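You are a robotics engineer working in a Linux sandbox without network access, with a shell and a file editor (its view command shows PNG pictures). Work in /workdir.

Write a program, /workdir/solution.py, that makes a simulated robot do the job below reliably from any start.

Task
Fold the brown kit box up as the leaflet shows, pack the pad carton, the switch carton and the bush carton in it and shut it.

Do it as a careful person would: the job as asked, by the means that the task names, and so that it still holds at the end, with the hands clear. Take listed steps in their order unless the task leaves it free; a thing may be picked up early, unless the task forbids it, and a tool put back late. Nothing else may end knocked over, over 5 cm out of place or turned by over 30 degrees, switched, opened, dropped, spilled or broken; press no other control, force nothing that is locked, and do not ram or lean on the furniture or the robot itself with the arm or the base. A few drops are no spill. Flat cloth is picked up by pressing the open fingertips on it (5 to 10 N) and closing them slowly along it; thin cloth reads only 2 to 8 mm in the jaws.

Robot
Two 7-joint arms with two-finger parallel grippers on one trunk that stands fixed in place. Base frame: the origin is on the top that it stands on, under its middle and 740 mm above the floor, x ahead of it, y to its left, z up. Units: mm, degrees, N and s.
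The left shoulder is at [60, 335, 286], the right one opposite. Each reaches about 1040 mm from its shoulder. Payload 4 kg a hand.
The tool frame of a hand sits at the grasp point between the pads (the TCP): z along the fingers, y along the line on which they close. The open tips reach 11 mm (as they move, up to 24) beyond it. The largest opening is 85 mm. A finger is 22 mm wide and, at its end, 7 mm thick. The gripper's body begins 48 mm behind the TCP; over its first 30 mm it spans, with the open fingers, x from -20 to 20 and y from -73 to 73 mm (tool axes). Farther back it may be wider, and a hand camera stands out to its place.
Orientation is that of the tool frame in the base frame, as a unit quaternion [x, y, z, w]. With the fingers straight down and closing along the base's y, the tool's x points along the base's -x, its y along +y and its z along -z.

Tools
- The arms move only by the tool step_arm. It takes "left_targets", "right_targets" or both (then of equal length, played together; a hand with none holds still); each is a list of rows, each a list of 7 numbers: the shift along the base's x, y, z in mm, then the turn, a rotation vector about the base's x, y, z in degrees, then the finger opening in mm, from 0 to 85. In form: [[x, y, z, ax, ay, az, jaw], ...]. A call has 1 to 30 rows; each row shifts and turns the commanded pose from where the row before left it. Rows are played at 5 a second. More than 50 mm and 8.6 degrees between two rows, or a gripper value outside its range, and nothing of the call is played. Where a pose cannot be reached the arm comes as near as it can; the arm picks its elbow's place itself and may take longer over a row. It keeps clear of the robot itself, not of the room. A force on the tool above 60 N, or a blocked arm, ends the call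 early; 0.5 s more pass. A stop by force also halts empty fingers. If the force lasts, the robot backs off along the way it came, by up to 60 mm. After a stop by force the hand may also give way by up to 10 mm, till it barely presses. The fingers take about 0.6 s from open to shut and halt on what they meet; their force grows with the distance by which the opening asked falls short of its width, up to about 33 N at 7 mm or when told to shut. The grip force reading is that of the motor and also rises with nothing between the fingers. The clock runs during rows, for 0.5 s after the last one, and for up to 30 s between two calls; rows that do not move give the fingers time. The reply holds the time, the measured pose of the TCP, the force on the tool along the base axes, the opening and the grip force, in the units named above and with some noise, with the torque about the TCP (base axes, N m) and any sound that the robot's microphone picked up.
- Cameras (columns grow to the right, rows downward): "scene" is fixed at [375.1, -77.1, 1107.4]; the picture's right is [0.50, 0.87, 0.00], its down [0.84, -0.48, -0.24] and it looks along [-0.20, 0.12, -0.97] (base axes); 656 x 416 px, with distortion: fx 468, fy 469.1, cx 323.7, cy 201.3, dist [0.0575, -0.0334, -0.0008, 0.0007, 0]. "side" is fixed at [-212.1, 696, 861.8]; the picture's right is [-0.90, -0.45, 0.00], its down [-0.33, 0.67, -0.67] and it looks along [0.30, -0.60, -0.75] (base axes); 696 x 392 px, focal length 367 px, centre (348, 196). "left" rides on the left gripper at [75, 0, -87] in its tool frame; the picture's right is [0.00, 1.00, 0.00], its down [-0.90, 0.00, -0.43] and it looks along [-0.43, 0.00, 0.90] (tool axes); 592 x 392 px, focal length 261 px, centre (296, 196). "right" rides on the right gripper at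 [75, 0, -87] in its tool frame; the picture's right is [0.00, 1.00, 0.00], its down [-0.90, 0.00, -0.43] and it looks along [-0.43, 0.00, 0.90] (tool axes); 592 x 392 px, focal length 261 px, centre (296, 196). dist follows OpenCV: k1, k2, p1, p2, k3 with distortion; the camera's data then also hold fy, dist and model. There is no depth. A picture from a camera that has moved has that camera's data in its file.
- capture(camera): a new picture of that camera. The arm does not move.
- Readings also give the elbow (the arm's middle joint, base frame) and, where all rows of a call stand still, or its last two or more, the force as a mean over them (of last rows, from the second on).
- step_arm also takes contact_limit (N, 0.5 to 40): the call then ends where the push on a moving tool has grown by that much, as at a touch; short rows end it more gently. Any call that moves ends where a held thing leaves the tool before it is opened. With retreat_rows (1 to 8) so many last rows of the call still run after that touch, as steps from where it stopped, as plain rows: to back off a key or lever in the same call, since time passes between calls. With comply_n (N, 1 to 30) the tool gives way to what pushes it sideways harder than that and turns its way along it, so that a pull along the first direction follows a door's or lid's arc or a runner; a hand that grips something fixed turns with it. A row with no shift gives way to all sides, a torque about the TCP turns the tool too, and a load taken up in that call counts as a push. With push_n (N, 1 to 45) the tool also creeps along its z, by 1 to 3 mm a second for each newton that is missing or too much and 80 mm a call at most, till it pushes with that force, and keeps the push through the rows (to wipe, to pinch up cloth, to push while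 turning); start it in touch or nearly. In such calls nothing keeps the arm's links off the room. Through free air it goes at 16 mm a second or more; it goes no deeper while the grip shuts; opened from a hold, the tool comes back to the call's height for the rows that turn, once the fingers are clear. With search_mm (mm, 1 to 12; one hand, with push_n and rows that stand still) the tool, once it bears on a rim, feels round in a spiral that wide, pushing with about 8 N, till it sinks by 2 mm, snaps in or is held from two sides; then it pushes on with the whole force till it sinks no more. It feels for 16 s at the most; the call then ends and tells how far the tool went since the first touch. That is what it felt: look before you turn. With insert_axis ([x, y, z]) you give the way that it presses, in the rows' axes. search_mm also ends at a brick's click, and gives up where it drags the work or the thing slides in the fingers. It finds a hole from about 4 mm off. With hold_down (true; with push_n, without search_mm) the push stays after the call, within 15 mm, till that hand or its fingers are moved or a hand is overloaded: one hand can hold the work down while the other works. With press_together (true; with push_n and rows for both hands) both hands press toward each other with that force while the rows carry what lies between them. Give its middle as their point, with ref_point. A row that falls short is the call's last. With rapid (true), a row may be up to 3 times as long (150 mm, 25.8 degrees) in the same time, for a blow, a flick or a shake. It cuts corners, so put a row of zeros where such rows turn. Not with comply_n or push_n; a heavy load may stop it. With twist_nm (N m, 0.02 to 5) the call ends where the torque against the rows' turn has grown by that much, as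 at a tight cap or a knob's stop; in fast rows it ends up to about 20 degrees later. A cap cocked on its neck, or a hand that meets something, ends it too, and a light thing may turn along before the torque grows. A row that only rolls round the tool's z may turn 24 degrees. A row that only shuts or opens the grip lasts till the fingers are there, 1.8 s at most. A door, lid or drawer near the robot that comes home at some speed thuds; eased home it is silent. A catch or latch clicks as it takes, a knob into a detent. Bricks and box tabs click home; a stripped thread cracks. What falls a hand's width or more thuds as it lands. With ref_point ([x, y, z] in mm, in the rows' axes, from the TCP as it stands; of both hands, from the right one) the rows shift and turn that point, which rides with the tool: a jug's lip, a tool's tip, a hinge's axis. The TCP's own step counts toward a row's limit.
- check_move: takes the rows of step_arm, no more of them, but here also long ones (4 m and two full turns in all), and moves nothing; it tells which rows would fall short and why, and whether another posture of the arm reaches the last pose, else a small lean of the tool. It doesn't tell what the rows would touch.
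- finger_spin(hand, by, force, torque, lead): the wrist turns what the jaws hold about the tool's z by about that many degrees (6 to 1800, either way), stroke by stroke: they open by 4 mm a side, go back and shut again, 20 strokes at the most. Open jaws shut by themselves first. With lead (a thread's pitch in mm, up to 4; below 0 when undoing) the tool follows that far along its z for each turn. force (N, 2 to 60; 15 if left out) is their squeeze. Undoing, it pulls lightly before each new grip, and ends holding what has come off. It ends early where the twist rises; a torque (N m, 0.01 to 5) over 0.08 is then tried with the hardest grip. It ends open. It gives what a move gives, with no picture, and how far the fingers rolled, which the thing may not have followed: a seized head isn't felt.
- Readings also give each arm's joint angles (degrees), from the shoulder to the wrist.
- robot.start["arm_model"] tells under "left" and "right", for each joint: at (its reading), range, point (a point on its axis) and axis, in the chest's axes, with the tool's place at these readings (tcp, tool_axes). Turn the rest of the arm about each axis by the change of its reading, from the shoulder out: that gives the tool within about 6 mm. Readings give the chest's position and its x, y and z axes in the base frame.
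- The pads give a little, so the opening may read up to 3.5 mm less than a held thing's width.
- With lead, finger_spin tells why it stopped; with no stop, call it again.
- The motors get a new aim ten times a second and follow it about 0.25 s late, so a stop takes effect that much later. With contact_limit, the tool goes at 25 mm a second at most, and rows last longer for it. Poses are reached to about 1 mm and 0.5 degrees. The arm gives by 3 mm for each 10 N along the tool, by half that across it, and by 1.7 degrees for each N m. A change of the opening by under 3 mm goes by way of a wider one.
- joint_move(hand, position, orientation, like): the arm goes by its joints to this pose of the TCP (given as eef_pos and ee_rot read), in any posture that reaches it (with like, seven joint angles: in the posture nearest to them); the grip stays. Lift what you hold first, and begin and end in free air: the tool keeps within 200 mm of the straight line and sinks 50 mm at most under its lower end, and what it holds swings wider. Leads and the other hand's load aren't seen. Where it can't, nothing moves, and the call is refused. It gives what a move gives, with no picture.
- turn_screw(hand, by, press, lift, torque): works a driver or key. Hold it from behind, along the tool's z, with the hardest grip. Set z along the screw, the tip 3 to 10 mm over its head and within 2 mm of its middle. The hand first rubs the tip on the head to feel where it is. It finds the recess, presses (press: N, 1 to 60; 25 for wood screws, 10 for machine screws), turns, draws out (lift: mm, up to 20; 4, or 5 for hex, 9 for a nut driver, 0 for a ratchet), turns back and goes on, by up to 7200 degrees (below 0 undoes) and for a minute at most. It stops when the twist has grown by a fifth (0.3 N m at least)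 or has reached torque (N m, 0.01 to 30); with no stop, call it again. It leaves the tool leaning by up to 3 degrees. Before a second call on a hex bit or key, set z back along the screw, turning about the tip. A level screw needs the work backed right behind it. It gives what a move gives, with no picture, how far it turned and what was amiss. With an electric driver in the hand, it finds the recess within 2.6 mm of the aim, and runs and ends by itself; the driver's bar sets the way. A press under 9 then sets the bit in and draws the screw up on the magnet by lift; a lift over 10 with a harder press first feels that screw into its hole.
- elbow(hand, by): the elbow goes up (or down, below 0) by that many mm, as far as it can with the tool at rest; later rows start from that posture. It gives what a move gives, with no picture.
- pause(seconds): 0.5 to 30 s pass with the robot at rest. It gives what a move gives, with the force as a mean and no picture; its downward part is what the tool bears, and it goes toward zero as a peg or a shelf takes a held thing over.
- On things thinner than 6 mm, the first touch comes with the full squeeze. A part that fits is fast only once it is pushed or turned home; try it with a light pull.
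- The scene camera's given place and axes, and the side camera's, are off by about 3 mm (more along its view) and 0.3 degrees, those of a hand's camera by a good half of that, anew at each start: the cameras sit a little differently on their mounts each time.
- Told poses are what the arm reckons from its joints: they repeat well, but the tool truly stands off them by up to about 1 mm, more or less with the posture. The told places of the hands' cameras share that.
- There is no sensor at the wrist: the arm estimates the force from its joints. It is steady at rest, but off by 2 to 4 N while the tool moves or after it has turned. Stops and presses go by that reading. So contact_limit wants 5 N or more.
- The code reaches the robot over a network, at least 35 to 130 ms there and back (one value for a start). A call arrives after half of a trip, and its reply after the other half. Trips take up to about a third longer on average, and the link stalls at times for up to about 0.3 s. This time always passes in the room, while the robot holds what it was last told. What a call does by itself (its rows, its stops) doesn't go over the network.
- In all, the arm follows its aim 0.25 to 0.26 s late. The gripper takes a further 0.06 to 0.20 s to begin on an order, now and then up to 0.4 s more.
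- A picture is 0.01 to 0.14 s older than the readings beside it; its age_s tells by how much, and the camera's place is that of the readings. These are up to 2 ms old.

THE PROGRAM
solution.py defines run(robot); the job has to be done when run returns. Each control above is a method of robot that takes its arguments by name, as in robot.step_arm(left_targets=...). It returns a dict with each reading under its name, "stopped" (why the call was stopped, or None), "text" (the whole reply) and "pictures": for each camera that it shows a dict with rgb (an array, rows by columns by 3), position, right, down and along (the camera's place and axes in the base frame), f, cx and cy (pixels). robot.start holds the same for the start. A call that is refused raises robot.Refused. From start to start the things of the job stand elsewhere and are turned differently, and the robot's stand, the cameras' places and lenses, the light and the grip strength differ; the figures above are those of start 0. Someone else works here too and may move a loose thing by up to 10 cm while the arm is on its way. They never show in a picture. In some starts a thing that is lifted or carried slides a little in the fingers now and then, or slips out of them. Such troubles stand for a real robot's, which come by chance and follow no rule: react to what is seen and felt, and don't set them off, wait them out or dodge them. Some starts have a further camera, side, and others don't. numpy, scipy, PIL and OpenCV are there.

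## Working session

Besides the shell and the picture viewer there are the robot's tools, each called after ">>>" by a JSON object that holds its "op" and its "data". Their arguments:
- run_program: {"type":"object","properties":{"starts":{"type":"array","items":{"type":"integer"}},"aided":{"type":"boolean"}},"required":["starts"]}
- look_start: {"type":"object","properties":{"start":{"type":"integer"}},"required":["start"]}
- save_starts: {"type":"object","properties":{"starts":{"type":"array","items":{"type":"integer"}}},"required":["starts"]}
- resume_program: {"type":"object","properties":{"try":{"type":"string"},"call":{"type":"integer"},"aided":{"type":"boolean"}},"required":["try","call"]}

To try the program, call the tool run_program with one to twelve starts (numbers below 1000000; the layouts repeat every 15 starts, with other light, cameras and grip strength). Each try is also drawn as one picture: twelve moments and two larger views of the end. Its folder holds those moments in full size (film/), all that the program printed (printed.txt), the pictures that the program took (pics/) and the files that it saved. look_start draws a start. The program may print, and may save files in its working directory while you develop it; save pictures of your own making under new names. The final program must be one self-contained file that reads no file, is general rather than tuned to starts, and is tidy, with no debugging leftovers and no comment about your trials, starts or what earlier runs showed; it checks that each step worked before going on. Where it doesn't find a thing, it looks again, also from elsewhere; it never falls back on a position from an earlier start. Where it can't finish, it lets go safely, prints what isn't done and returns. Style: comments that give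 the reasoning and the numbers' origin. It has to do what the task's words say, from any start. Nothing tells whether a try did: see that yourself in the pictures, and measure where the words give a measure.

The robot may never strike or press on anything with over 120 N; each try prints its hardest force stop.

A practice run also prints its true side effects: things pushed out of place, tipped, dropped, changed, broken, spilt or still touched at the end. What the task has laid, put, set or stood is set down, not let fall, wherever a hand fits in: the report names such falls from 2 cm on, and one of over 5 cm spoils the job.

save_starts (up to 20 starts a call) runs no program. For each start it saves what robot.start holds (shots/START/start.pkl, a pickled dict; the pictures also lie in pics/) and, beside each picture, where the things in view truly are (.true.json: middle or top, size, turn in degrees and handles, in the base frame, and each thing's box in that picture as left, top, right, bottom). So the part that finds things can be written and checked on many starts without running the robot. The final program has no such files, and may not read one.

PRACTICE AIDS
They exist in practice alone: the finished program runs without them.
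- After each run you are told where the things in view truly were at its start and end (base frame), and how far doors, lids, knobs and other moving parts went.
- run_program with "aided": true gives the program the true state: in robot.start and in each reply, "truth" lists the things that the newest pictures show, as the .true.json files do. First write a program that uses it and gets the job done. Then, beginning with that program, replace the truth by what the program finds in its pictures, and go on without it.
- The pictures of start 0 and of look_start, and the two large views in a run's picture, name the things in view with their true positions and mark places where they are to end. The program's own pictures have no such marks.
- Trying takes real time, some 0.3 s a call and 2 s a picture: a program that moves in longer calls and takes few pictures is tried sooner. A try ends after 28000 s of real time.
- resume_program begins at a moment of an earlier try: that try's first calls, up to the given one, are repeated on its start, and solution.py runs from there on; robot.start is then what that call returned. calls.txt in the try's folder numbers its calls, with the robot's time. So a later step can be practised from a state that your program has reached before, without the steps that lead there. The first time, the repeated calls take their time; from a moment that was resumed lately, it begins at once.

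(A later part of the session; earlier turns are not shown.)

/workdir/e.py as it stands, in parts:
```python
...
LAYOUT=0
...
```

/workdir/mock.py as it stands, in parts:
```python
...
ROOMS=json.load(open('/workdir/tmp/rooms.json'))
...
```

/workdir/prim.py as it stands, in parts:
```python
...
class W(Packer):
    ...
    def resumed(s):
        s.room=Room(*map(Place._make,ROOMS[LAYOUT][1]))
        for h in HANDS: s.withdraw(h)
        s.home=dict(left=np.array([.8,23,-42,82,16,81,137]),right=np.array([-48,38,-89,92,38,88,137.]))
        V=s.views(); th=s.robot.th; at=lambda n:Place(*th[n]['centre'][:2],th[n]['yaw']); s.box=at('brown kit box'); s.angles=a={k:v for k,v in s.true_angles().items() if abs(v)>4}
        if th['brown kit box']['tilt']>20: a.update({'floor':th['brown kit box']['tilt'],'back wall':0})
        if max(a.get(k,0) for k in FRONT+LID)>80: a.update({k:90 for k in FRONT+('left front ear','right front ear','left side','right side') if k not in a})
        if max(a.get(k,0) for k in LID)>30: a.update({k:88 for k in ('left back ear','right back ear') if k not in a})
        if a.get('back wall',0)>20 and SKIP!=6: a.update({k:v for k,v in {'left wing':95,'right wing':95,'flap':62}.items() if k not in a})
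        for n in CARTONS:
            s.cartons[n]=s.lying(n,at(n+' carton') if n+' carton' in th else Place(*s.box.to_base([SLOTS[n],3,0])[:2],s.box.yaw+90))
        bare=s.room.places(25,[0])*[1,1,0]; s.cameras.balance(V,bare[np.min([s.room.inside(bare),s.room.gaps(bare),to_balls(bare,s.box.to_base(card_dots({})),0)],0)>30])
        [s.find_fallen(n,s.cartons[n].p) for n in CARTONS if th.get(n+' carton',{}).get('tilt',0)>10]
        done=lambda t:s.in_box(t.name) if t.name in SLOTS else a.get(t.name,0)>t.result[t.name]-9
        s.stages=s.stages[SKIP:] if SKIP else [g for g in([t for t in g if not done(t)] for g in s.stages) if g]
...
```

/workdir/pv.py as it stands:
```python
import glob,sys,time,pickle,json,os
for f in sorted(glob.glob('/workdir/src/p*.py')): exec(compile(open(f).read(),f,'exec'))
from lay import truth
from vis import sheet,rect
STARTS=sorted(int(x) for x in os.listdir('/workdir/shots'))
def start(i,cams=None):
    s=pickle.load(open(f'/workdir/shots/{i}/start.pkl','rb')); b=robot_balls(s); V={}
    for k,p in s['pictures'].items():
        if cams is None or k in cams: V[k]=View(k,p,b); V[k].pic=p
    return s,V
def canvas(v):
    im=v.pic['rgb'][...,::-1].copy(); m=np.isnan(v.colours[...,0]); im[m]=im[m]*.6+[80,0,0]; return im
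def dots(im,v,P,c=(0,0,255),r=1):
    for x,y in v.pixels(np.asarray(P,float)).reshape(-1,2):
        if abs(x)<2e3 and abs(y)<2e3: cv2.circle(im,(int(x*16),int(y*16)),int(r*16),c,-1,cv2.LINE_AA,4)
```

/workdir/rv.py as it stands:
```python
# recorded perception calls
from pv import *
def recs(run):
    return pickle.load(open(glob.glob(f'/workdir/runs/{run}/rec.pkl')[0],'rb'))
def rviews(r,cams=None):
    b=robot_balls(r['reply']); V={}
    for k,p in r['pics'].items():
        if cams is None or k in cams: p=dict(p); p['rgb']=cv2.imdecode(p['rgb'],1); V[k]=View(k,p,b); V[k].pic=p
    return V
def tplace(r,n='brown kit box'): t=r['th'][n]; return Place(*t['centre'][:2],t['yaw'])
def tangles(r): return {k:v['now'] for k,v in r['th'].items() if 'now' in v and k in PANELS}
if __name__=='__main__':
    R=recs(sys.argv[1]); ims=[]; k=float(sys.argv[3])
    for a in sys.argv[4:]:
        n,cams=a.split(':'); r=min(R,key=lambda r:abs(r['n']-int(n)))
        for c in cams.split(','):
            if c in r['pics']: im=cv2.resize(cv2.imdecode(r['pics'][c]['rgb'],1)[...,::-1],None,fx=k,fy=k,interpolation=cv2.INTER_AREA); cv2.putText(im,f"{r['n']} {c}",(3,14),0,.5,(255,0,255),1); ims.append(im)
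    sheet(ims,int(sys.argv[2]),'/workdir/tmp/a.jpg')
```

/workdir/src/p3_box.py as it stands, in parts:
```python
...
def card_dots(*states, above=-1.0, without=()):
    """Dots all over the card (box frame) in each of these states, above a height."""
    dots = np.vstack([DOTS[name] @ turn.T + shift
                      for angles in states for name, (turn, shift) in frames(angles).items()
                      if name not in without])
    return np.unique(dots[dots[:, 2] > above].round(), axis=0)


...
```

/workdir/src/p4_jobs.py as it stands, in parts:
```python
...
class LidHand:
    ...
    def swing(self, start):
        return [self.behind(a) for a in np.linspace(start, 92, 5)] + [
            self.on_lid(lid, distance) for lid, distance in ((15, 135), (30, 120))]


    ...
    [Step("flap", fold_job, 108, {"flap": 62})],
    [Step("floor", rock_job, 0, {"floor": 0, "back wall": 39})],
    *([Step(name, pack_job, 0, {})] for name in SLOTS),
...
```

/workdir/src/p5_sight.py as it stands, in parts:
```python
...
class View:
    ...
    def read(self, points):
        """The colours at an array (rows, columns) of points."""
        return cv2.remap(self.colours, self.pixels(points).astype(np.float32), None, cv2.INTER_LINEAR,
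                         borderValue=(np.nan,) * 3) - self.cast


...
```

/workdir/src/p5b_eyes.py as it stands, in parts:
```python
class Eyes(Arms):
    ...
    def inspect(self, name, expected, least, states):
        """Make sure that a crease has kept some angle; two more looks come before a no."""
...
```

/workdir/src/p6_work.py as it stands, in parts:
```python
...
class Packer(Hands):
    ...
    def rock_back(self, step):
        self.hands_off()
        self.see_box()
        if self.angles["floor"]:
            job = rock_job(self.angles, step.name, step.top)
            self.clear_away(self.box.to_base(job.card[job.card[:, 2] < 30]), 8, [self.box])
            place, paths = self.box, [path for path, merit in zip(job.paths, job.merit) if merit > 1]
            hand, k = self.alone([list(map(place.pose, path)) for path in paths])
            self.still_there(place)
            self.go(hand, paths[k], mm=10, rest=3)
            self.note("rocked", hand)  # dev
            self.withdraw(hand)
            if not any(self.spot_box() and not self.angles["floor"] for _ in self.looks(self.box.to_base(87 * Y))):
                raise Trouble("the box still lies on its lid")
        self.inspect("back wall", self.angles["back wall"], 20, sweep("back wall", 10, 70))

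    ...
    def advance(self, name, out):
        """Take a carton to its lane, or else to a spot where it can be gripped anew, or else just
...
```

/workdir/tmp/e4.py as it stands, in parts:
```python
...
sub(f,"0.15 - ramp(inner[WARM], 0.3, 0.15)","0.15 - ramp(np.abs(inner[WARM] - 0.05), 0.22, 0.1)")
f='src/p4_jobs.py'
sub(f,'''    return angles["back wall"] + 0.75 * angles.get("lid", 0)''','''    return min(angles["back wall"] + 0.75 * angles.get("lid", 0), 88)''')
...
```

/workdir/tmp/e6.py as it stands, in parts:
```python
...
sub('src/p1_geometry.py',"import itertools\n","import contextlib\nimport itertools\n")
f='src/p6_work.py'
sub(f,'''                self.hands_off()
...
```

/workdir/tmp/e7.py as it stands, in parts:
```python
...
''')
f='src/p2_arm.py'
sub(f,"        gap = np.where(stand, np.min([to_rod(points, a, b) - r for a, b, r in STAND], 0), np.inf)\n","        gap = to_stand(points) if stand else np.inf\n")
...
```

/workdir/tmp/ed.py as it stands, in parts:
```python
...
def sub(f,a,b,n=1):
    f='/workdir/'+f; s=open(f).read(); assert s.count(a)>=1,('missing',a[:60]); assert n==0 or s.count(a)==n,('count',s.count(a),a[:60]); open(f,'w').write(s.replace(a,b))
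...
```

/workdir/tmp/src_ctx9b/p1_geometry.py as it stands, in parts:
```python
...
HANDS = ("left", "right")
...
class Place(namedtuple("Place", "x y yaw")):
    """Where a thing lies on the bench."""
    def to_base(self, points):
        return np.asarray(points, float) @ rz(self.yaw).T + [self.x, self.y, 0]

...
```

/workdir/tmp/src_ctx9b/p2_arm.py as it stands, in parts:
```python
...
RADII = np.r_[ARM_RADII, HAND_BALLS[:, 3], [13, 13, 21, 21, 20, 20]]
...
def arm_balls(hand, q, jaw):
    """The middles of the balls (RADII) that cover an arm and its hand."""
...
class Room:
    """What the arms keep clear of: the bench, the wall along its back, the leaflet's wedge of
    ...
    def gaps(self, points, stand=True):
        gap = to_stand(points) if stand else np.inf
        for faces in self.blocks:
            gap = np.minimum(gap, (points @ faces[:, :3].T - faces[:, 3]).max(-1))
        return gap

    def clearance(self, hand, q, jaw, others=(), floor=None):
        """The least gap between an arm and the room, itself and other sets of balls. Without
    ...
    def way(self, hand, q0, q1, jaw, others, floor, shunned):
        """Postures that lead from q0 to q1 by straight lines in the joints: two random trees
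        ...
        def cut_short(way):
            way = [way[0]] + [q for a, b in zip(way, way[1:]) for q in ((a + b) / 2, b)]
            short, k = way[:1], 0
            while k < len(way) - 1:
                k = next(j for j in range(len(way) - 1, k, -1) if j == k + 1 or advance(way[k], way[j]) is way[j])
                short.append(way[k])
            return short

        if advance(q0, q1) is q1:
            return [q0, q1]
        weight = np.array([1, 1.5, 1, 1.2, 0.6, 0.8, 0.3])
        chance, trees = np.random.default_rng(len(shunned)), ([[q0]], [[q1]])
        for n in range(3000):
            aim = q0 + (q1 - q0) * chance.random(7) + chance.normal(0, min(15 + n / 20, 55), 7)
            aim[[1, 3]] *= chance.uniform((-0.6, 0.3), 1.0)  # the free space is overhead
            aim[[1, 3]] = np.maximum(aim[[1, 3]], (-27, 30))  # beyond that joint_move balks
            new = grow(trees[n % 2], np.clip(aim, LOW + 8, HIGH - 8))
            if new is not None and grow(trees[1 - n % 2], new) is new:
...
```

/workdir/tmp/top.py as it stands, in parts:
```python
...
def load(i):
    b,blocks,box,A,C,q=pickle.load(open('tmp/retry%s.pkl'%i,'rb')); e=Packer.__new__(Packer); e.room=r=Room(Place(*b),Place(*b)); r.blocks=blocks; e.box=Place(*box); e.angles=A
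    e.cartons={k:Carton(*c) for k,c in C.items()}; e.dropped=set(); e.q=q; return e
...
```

>>> {"op": "resume_program", "data": {"try": "049_start46", "call": 322, "aided": true}}

```text
start 46: the program ran to its end; ended at 915 s after 278 calls; force stops 0; side effects: none; picture: runs/052_start46/film.png
truly, at the start (base frame, mm): brown kit box middle [284.0, 333.0, 2.0], turned 122.0 degrees; pad carton middle [409.0, 574.0, 10.0], turned 24.0 degrees; brown kit box inside top [283.0, 332.0, 3.0], turned 122.0 degrees; switch carton middle [563.0, 561.0, 13.0], turned 6.0 degrees; bush carton middle [322.0, 637.0, 10.0], turned -12.0 degrees; leaflet middle [483.0, 116.0, 133.0], turned -148.0 degrees; brown kit box right front ear middle [315.0, 497.0, 2.0], turned to -0.0 degrees (shut 90.0, open 0.0); brown kit box inner wall middle [431.0, 424.0, 2.0], turned to -0.0 degrees (shut 90.0, open 0.0); brown kit box wall top middle [406.0, 408.0, 2.0], turned to -0.0 degrees (shut 90.0, open 0.0); brown kit box front wall middle [381.0, 393.0, 2.0], turned to -0.0 degrees (shut 90.0, open 0.0); brown kit box left back ear middle [254.0, 169.0, 2.0], turned to 0.0 degrees (shut 90.0, open 0.0); brown kit box left side middle [349.0, 228.0, 2.0], turned to 0.0 degrees (shut 90.0, open 0.0); brown kit box left lid wing middle [153.0, 119.0, 2.0], turned to 0.0 degrees (shut 90.0, open 0.0); brown kit box right side middle [220.0, 438.0, 2.0], turned to 0.0 degrees (shut 90.0, open 0.0); brown kit box left front ear middle [445.0, 288.0, 2.0], turned to -0.0 degrees (shut 90.0, open 0.0); brown kit box back wall middle [188.0, 273.0, 2.0], turned to -0.0 degrees (shut 90.0, open 0.0)
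truly, at the end (base frame, mm): leaflet middle [483.0, 116.0, 133.0], turned -148.0 degrees; brown kit box wall top middle [314.0, 326.0, 55.0], turned to 88.5 degrees (shut 90.0, open 0.0); brown kit box right front ear middle [378.0, 349.0, 28.0], turned to 89.6 degrees (shut 90.0, open 0.0); brown kit box front wall middle [316.0, 323.0, 28.0], turned to 89.5 degrees (shut 90.0, open 0.0); brown kit box inner wall middle [313.0, 330.0, 29.0], turned to 90.8 degrees (shut 90.0, open 0.0); brown kit box lid flap middle [312.0, 334.0, 29.0], turned to 86.3 degrees (shut 90.0, open 0.0); brown kit box lid middle [284.0, 411.0, 53.0], turned to 93.5 degrees (shut 90.0, open 0.0); brown kit box right lid wing middle [370.0, 439.0, 32.0], turned to 94.9 degrees (shut 90.0, open 0.0); brown kit box right side middle [377.0, 437.0, 28.0], turned to 89.7 degrees (shut 90.0, open 0.0)
truly, parts that move: brown kit box right front ear turns from 90 (shut) to 0 (open) degrees: -0 at the start, -0 to 89.6 on the way, 89.6 at the end; brown kit box inner wall turns from 90 (shut) to 0 (open) degrees: -0 at the start, -0 to 90.8 on the way, 90.8 at the end; brown kit box wall top turns from 90 (shut) to 0 (open) degrees: -0 at the start, -0 to 89.3 on the way, 88.5 at the end; brown kit box front wall turns from 90 (shut) to 0 (open) degrees: -0 at the start, -0 to 89.7 on the way, 89.5 at the end; brown kit box left back ear turns from 90 (shut) to 0 (open) degrees: 0 at the start, 0 to 90 on the way, 89.5 at the end; brown kit box left side turns from 90 (shut) to 0 (open) degrees: 0 at the start, 0 to 89.6 on the way, 89.5 at the end; brown kit box left lid wing turns from 90 (shut) to 0 (open) degrees: 0 at the start, 0 to 161.4 on the way, 93.8 at the end; brown kit box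 right side turns from 90 (shut) to 0 (open) degrees: 0 at the start, 0 to 89.7 on the way, 89.7 at the end
```

```bash
cd /workdir; ./lg 1 | sed 's/ TILT 3[0-9]//g'
```

```text
== 052_start46
 -> inwa=90 frwa=90 wato=89 fl=16 risi=89 lesi=90 ribaea=88 lebaea=86 bawa=38
#14 t491 lewi [285,368,41] l21 h96 0.6 -> bawa=32 -> lewi=18 g24 | top F[-2,-1,4] -> lewi=161 (ERR [-4,0,-1] ) -> lewi=94 g92 (ERR [-4,0,-1] ) C bush l [451,468,-12] way 824 260 (ERR [-4,1,-1] )
#72 t578 riwi [281,367,39] l4 h97 0.5 way 714 134 -> riwi=21 g20 | top F[0,0,5] -> riwi=164 -> riwi=96 g98
#109 t632 fl [283,369,40] l2 h97 0.5 | top F[1,4,2] -> fl=107 -> fl=61 g60
#125 t656 fl [284,370,40]  way 769 185 way 782 211 | rocked F[1,0,0] -> bawa=34 way 187 489 g34
#144 t683 pa [287,367,40]  C pad l [283,368,130]
#168 t726 sw [285,366,40]  C switch l [326,404,130] -> rifrea=90
#190 t757 bu [286,367,40]  C bush l [240,333,130]
#212 MOVE [286,367,40] [285,408,380]
#228 t823 li [286,409,20] l0 h13 0.7 | wings F[2,2,1] -> ribaea=90 lebaea=90 bawa=90 li=53 | stop F[0,2,1] -> li=65 | flap F[2,-7,6] -> fl=106 bawa=87 li=69 | down F[2,-9,11] -> li=80 lefrea=90 | in F[1,6,8] | shut F[0,0,2] -> fl=86 li=94 g88 REFUSED right [62,38,-2,112,11,-21,24] [29,36,-26,101,20,13,58] [0,23,-42,82,16,81,137] REFUSED right [46,37,-14,106,16,-4,40] [29,36,-26,101,20,13,58] [0,23,-42,82,16,81,137] {#278 ght hand): the arm was blocked (upper arm on something outs }
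FAILED the right arm was stopped on its way
```

```bash
cd /workdir; tail -9 runs/052_start46/calls.txt; ls runs/052_start46 runs/052_start46/film; cat > tmp/t2.py <<'EOF'
import sys; sys.path.insert(0,'/workdir')
from rv import *
np.set_printoptions(precision=0,suppress=True)
room=Room(Place(310.0, 185.0, -134.9),Place(435.0, 195.0, -146.9))
r=recs('052_start46')[-1]; box=Place(*r['box']); print(r['reply']['right_joint angles'],r['reply']['right_width'])
home=np.array([-48,38,-89,92,38,88,137.]); q0=np.array([46,37,-14,106,16,-4,40.]); ql=np.array([0,23,-42,82,16,81,137.])
cams=np.array([p['position'] for k,p in r['pics'].items() if k not in HANDS])
others=[(arm_balls('left',ql,0.),RADII),(cams,150.),(box.to_base(card_dots(r['angles'],above=15)),4.)]
w=room.way('right',q0,home,85.,others,25.,[np.array([29,36,-26,101,20,13,58.])])
for a,b in zip(w,w[1:]):
    for h in np.linspace(a,b,int(swing(a,b)/45)+2)[1:]: print(h,room.clearance('right',h[None],85.,others,25.),(room.gaps(arm_balls('right',h,85.),False)-RADII)[:6])
EOF
./py tmp/t2.py
```

```text
590 884.5 s capture
591 884.6 s capture
592 898.8 s joint_move
593 901.4 s joint_move
594 903.9 s joint_move
595 905.7 s joint_move
596 910.7 s joint_move
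597 912.9 s joint_move
598 914.7 s joint_move
runs/052_start46:
calls.txt
film
film.png
log.txt
pics
printed.txt
rec.pkl
solution.py

runs/052_start46/film:
00_487s.png
01_491s.png
02_519s.png
03_578s.png
04_616s.png
05_656s.png
06_683s.png
07_727s.png
08_757s.png
09_784s.png
10_842s.png
11_915s.png
[62.0, 38.5, -1.7, 112.1, 10.8, -20.6, 23.5] 0.0
[ 49.   1. -58.  73.  26.  25.  90.] [0.] [134. 132. 130. 126. 115. 195.]
[ 16.  14. -68.  80.  30.  46. 106.] [22.] [125. 113. 102.  88.  69. 131.]
[-16.  26. -79.  86.  34.  67. 121.] [-39.] [103.  70.  37.   2. -39.  -1.]
[-48.  38. -89.  92.  38.  88. 137.] [-136.] [  85.   33.  -18.  -72. -131. -121.]
```

View /workdir/runs/052_start46/film.png

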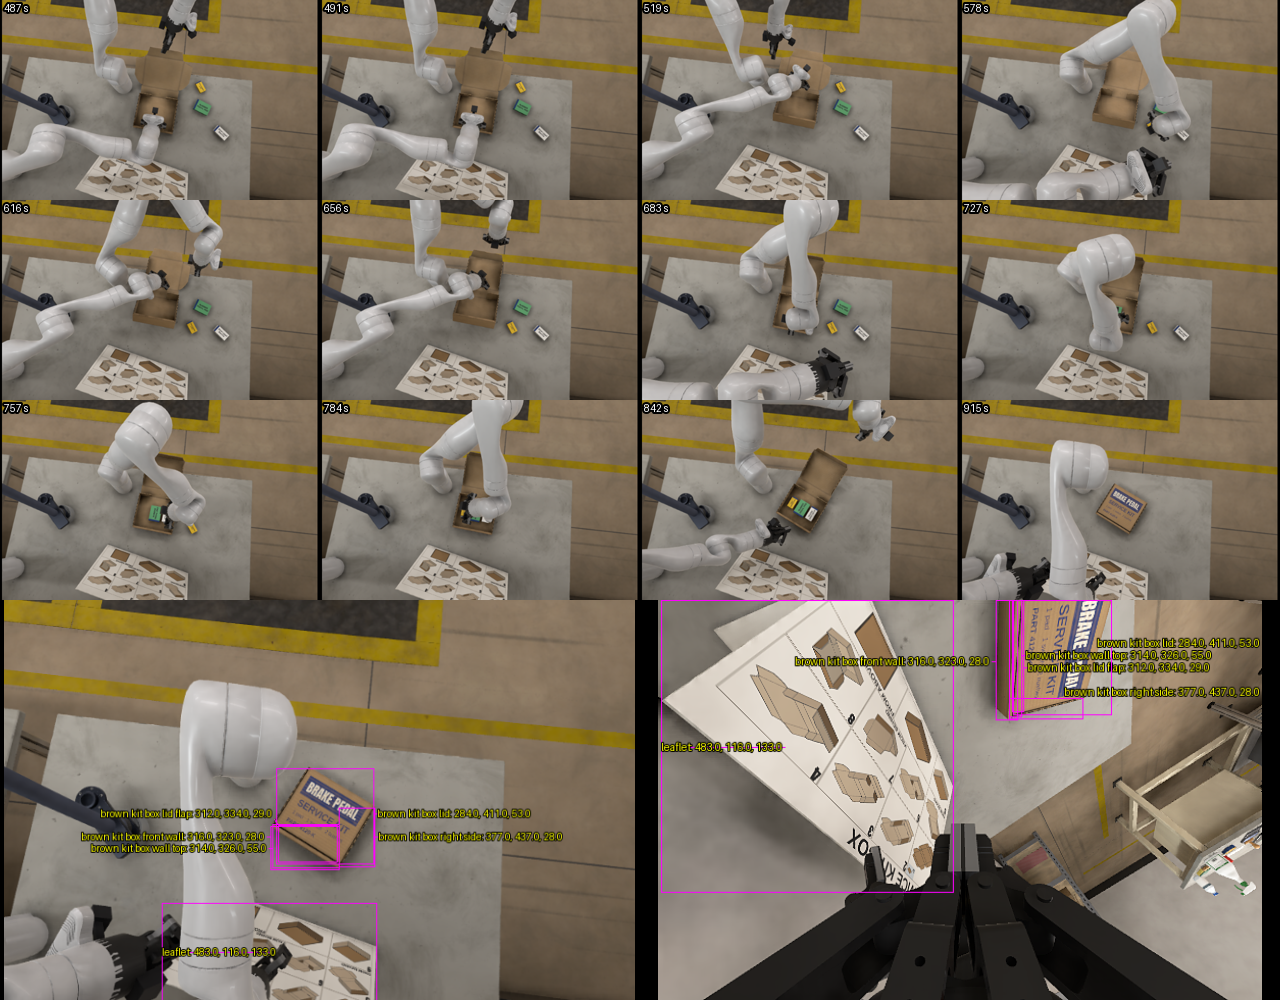

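```bash
cd /workdir; cat > tmp/e1.py <<'EOF'
import sys,pickle; sys.path.insert(0,'/workdir')
from ed import *
H=[[[round(x) for x in pickle.load(open('/workdir/shots/%d/start.pkl'%(i if i!=4 else 19),'rb'))[h+'_joint angles']] for h in('left','right')] for i in range(15)]
open('/workdir/e.py','a').write('HOMES=%s\n'%H)
sub('prim.py',"s.home=dict(left=np.array([.8,23,-42,82,16,81,137]),right=np.array([-48,38,-89,92,38,88,137.]))","s.home=dict(zip(HANDS,np.array(HOMES[LAYOUT],float)))")
sub('src/p2_arm.py','''        if advance(q0, q1) is q1:
''','''        if (self.gaps(arm_balls(hand, q1, jaw), stand=False) < RADII - 5).any():
            return None
        if advance(q0, q1) is q1:
''')
sub('src/p4_jobs.py','{"floor": 0, "back wall": 39}','{"floor": 0, "back wall": 35}')
sub('src/p6_work.py','self.inspect("back wall", self.angles["back wall"], 20,','self.inspect("back wall", step.result["back wall"], 20,')
EOF
python3 tmp/e1.py; cat > tmp/t2.py <<'EOF'
import sys; sys.path.insert(0,'/workdir')
from pv import *
exec(open('/workdir/e.py').read())
for i in range(15):
    room=Room(*map(Place._make,ROOMS[i][1])); print([int((room.gaps(arm_balls(h,np.array(q,float),85.),False)-RADII).min()) for h,q in zip(HANDS,HOMES[i])],end='')
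EOF
./py tmp/t2.py; sed -n 7p mock.py; (./mm 0 2 10 8 9 12 13 3 19 5 6 11 14 > tmp/mm.txt 2>&1; cut -c1-260 tmp/mm.txt)
```

```text
[280, 376][345, 54][394, 277][335, 60][315, 32][237, 60][383, 45][343, 14][259, 255][273, 271][348, 267][375, 95][301, 352][345, 242][399, -1]        s.rng=np.random.default_rng(i); A=(0,2,8,9,10,12,13); j=i if i<15 else s.rng.choice([k for k in STARTS if (k%15 in A)==(i%15 in A)])
Still running in the background as job /tmp/bash_jobs.1000/7f5305caef73 (pid 10676).
```

```bash
cd /workdir; ls /tmp/bash_jobs.1000/7f5305caef73; cat tmp/mm.txt
```

```text
pid
stderr
stdout
waiter
```

```bash
cd /workdir; cat tmp/mm.txt; wc -l src/*.py; cat mm final build
```

```text
0 L0 . M209,84,185  switch bush.... M122,153,-127 .......... switch. bush M129,99,-125 .[839s cpu188]414 calls 255 MB
2 L2 . M222,-90,1 .... M143,-130,312 ..lebaea 0.3........ switch. bush M130,-102,308  switch.[832s cpu171]417 calls 256 MB
10 L10 . M215,78,182  pad switch bush.... M115,140,-122 ............[813s cpu185]402 calls 265 MB
8 L8 . M240,165,-13 ... bush.frwa 0.1. M140,151,235  bush.......... M200,205,187 .[721s cpu170]364 calls 258 MB
9 L9 . M264,153,-8 ..... M141,-119,300  pad switch bush...........[701s cpu131]350 calls 245 MB
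12 L12 . M256,175,-4 ..... M151,107,234  bush...........li 0.3[719s cpu160]358 calls 254 MB
13 L13 ... M231,171,-11 . switch.frwa 0.1. M145,152,235 ...........[685s cpu135]343 calls 244 MB
3 L3  M408,479,136  pad switch bush..... M444,408,434 . M302,351,392 .......... M280,380,369 .[700s cpu109]347 calls 244 MB
19 L4 .... pad.frwa 0.3Trying again, as the left arm would touch something.
 M335,346,320  pad switch bush switch switch switch switch switch switch.....Trying again, as the arms can't reach the work.
 M278,295,311  switch.........[893s cpu92]457 calls 242 MB
5 L5 . M408,449,444  pad switch.. M465,449,121  switch.. M414,435,441 . M252,289,362  switch........ pad.. bush.li 0.3[860s cpu130]435 calls 238 MB
6 L6 . M493,407,464  pad switch bush.....ribaea 0.2Trying again, as the right arm would touch something.
 M479,401,432 . M267,346,359  switch...........[734s cpu123]370 calls 237 MB
11 L11 ...... M284,339,386 .......... M298,345,380 .[604s cpu58]302 calls 240 MB
14 L14 . M512,378,465  pad bush..... M328,341,395  switch.......... M299,376,374 .[677s cpu105]343 calls 235 MB
   170 src/p1_geometry.py
   385 src/p2_arm.py
   103 src/p3_box.py
   274 src/p4_jobs.py
   290 src/p4b_plan.py
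   458 src/p5_sight.py
   251 src/p5b_eyes.py
   565 src/p6_work.py
  2496 total
#!/bin/bash
# mock runs on two cores
cd /workdir; export OMP_NUM_THREADS=1
printf '%s\n' "$@" | xargs -P2 -I{} sh -c 'timeout 900 python3 mock.py {} > tmp/m_{}.txt 2>&1'
for i in "$@"; do cat tmp/m_$i.txt; done
#!/bin/bash
cd /workdir; cat src/p*.py | grep -v '# dev$' > solution.py; python3 -c "import ast;ast.parse(open('solution.py').read())"; wc -l solution.py
#!/bin/bash
cd /workdir; cat src/p*.py "$@" > solution.py
```

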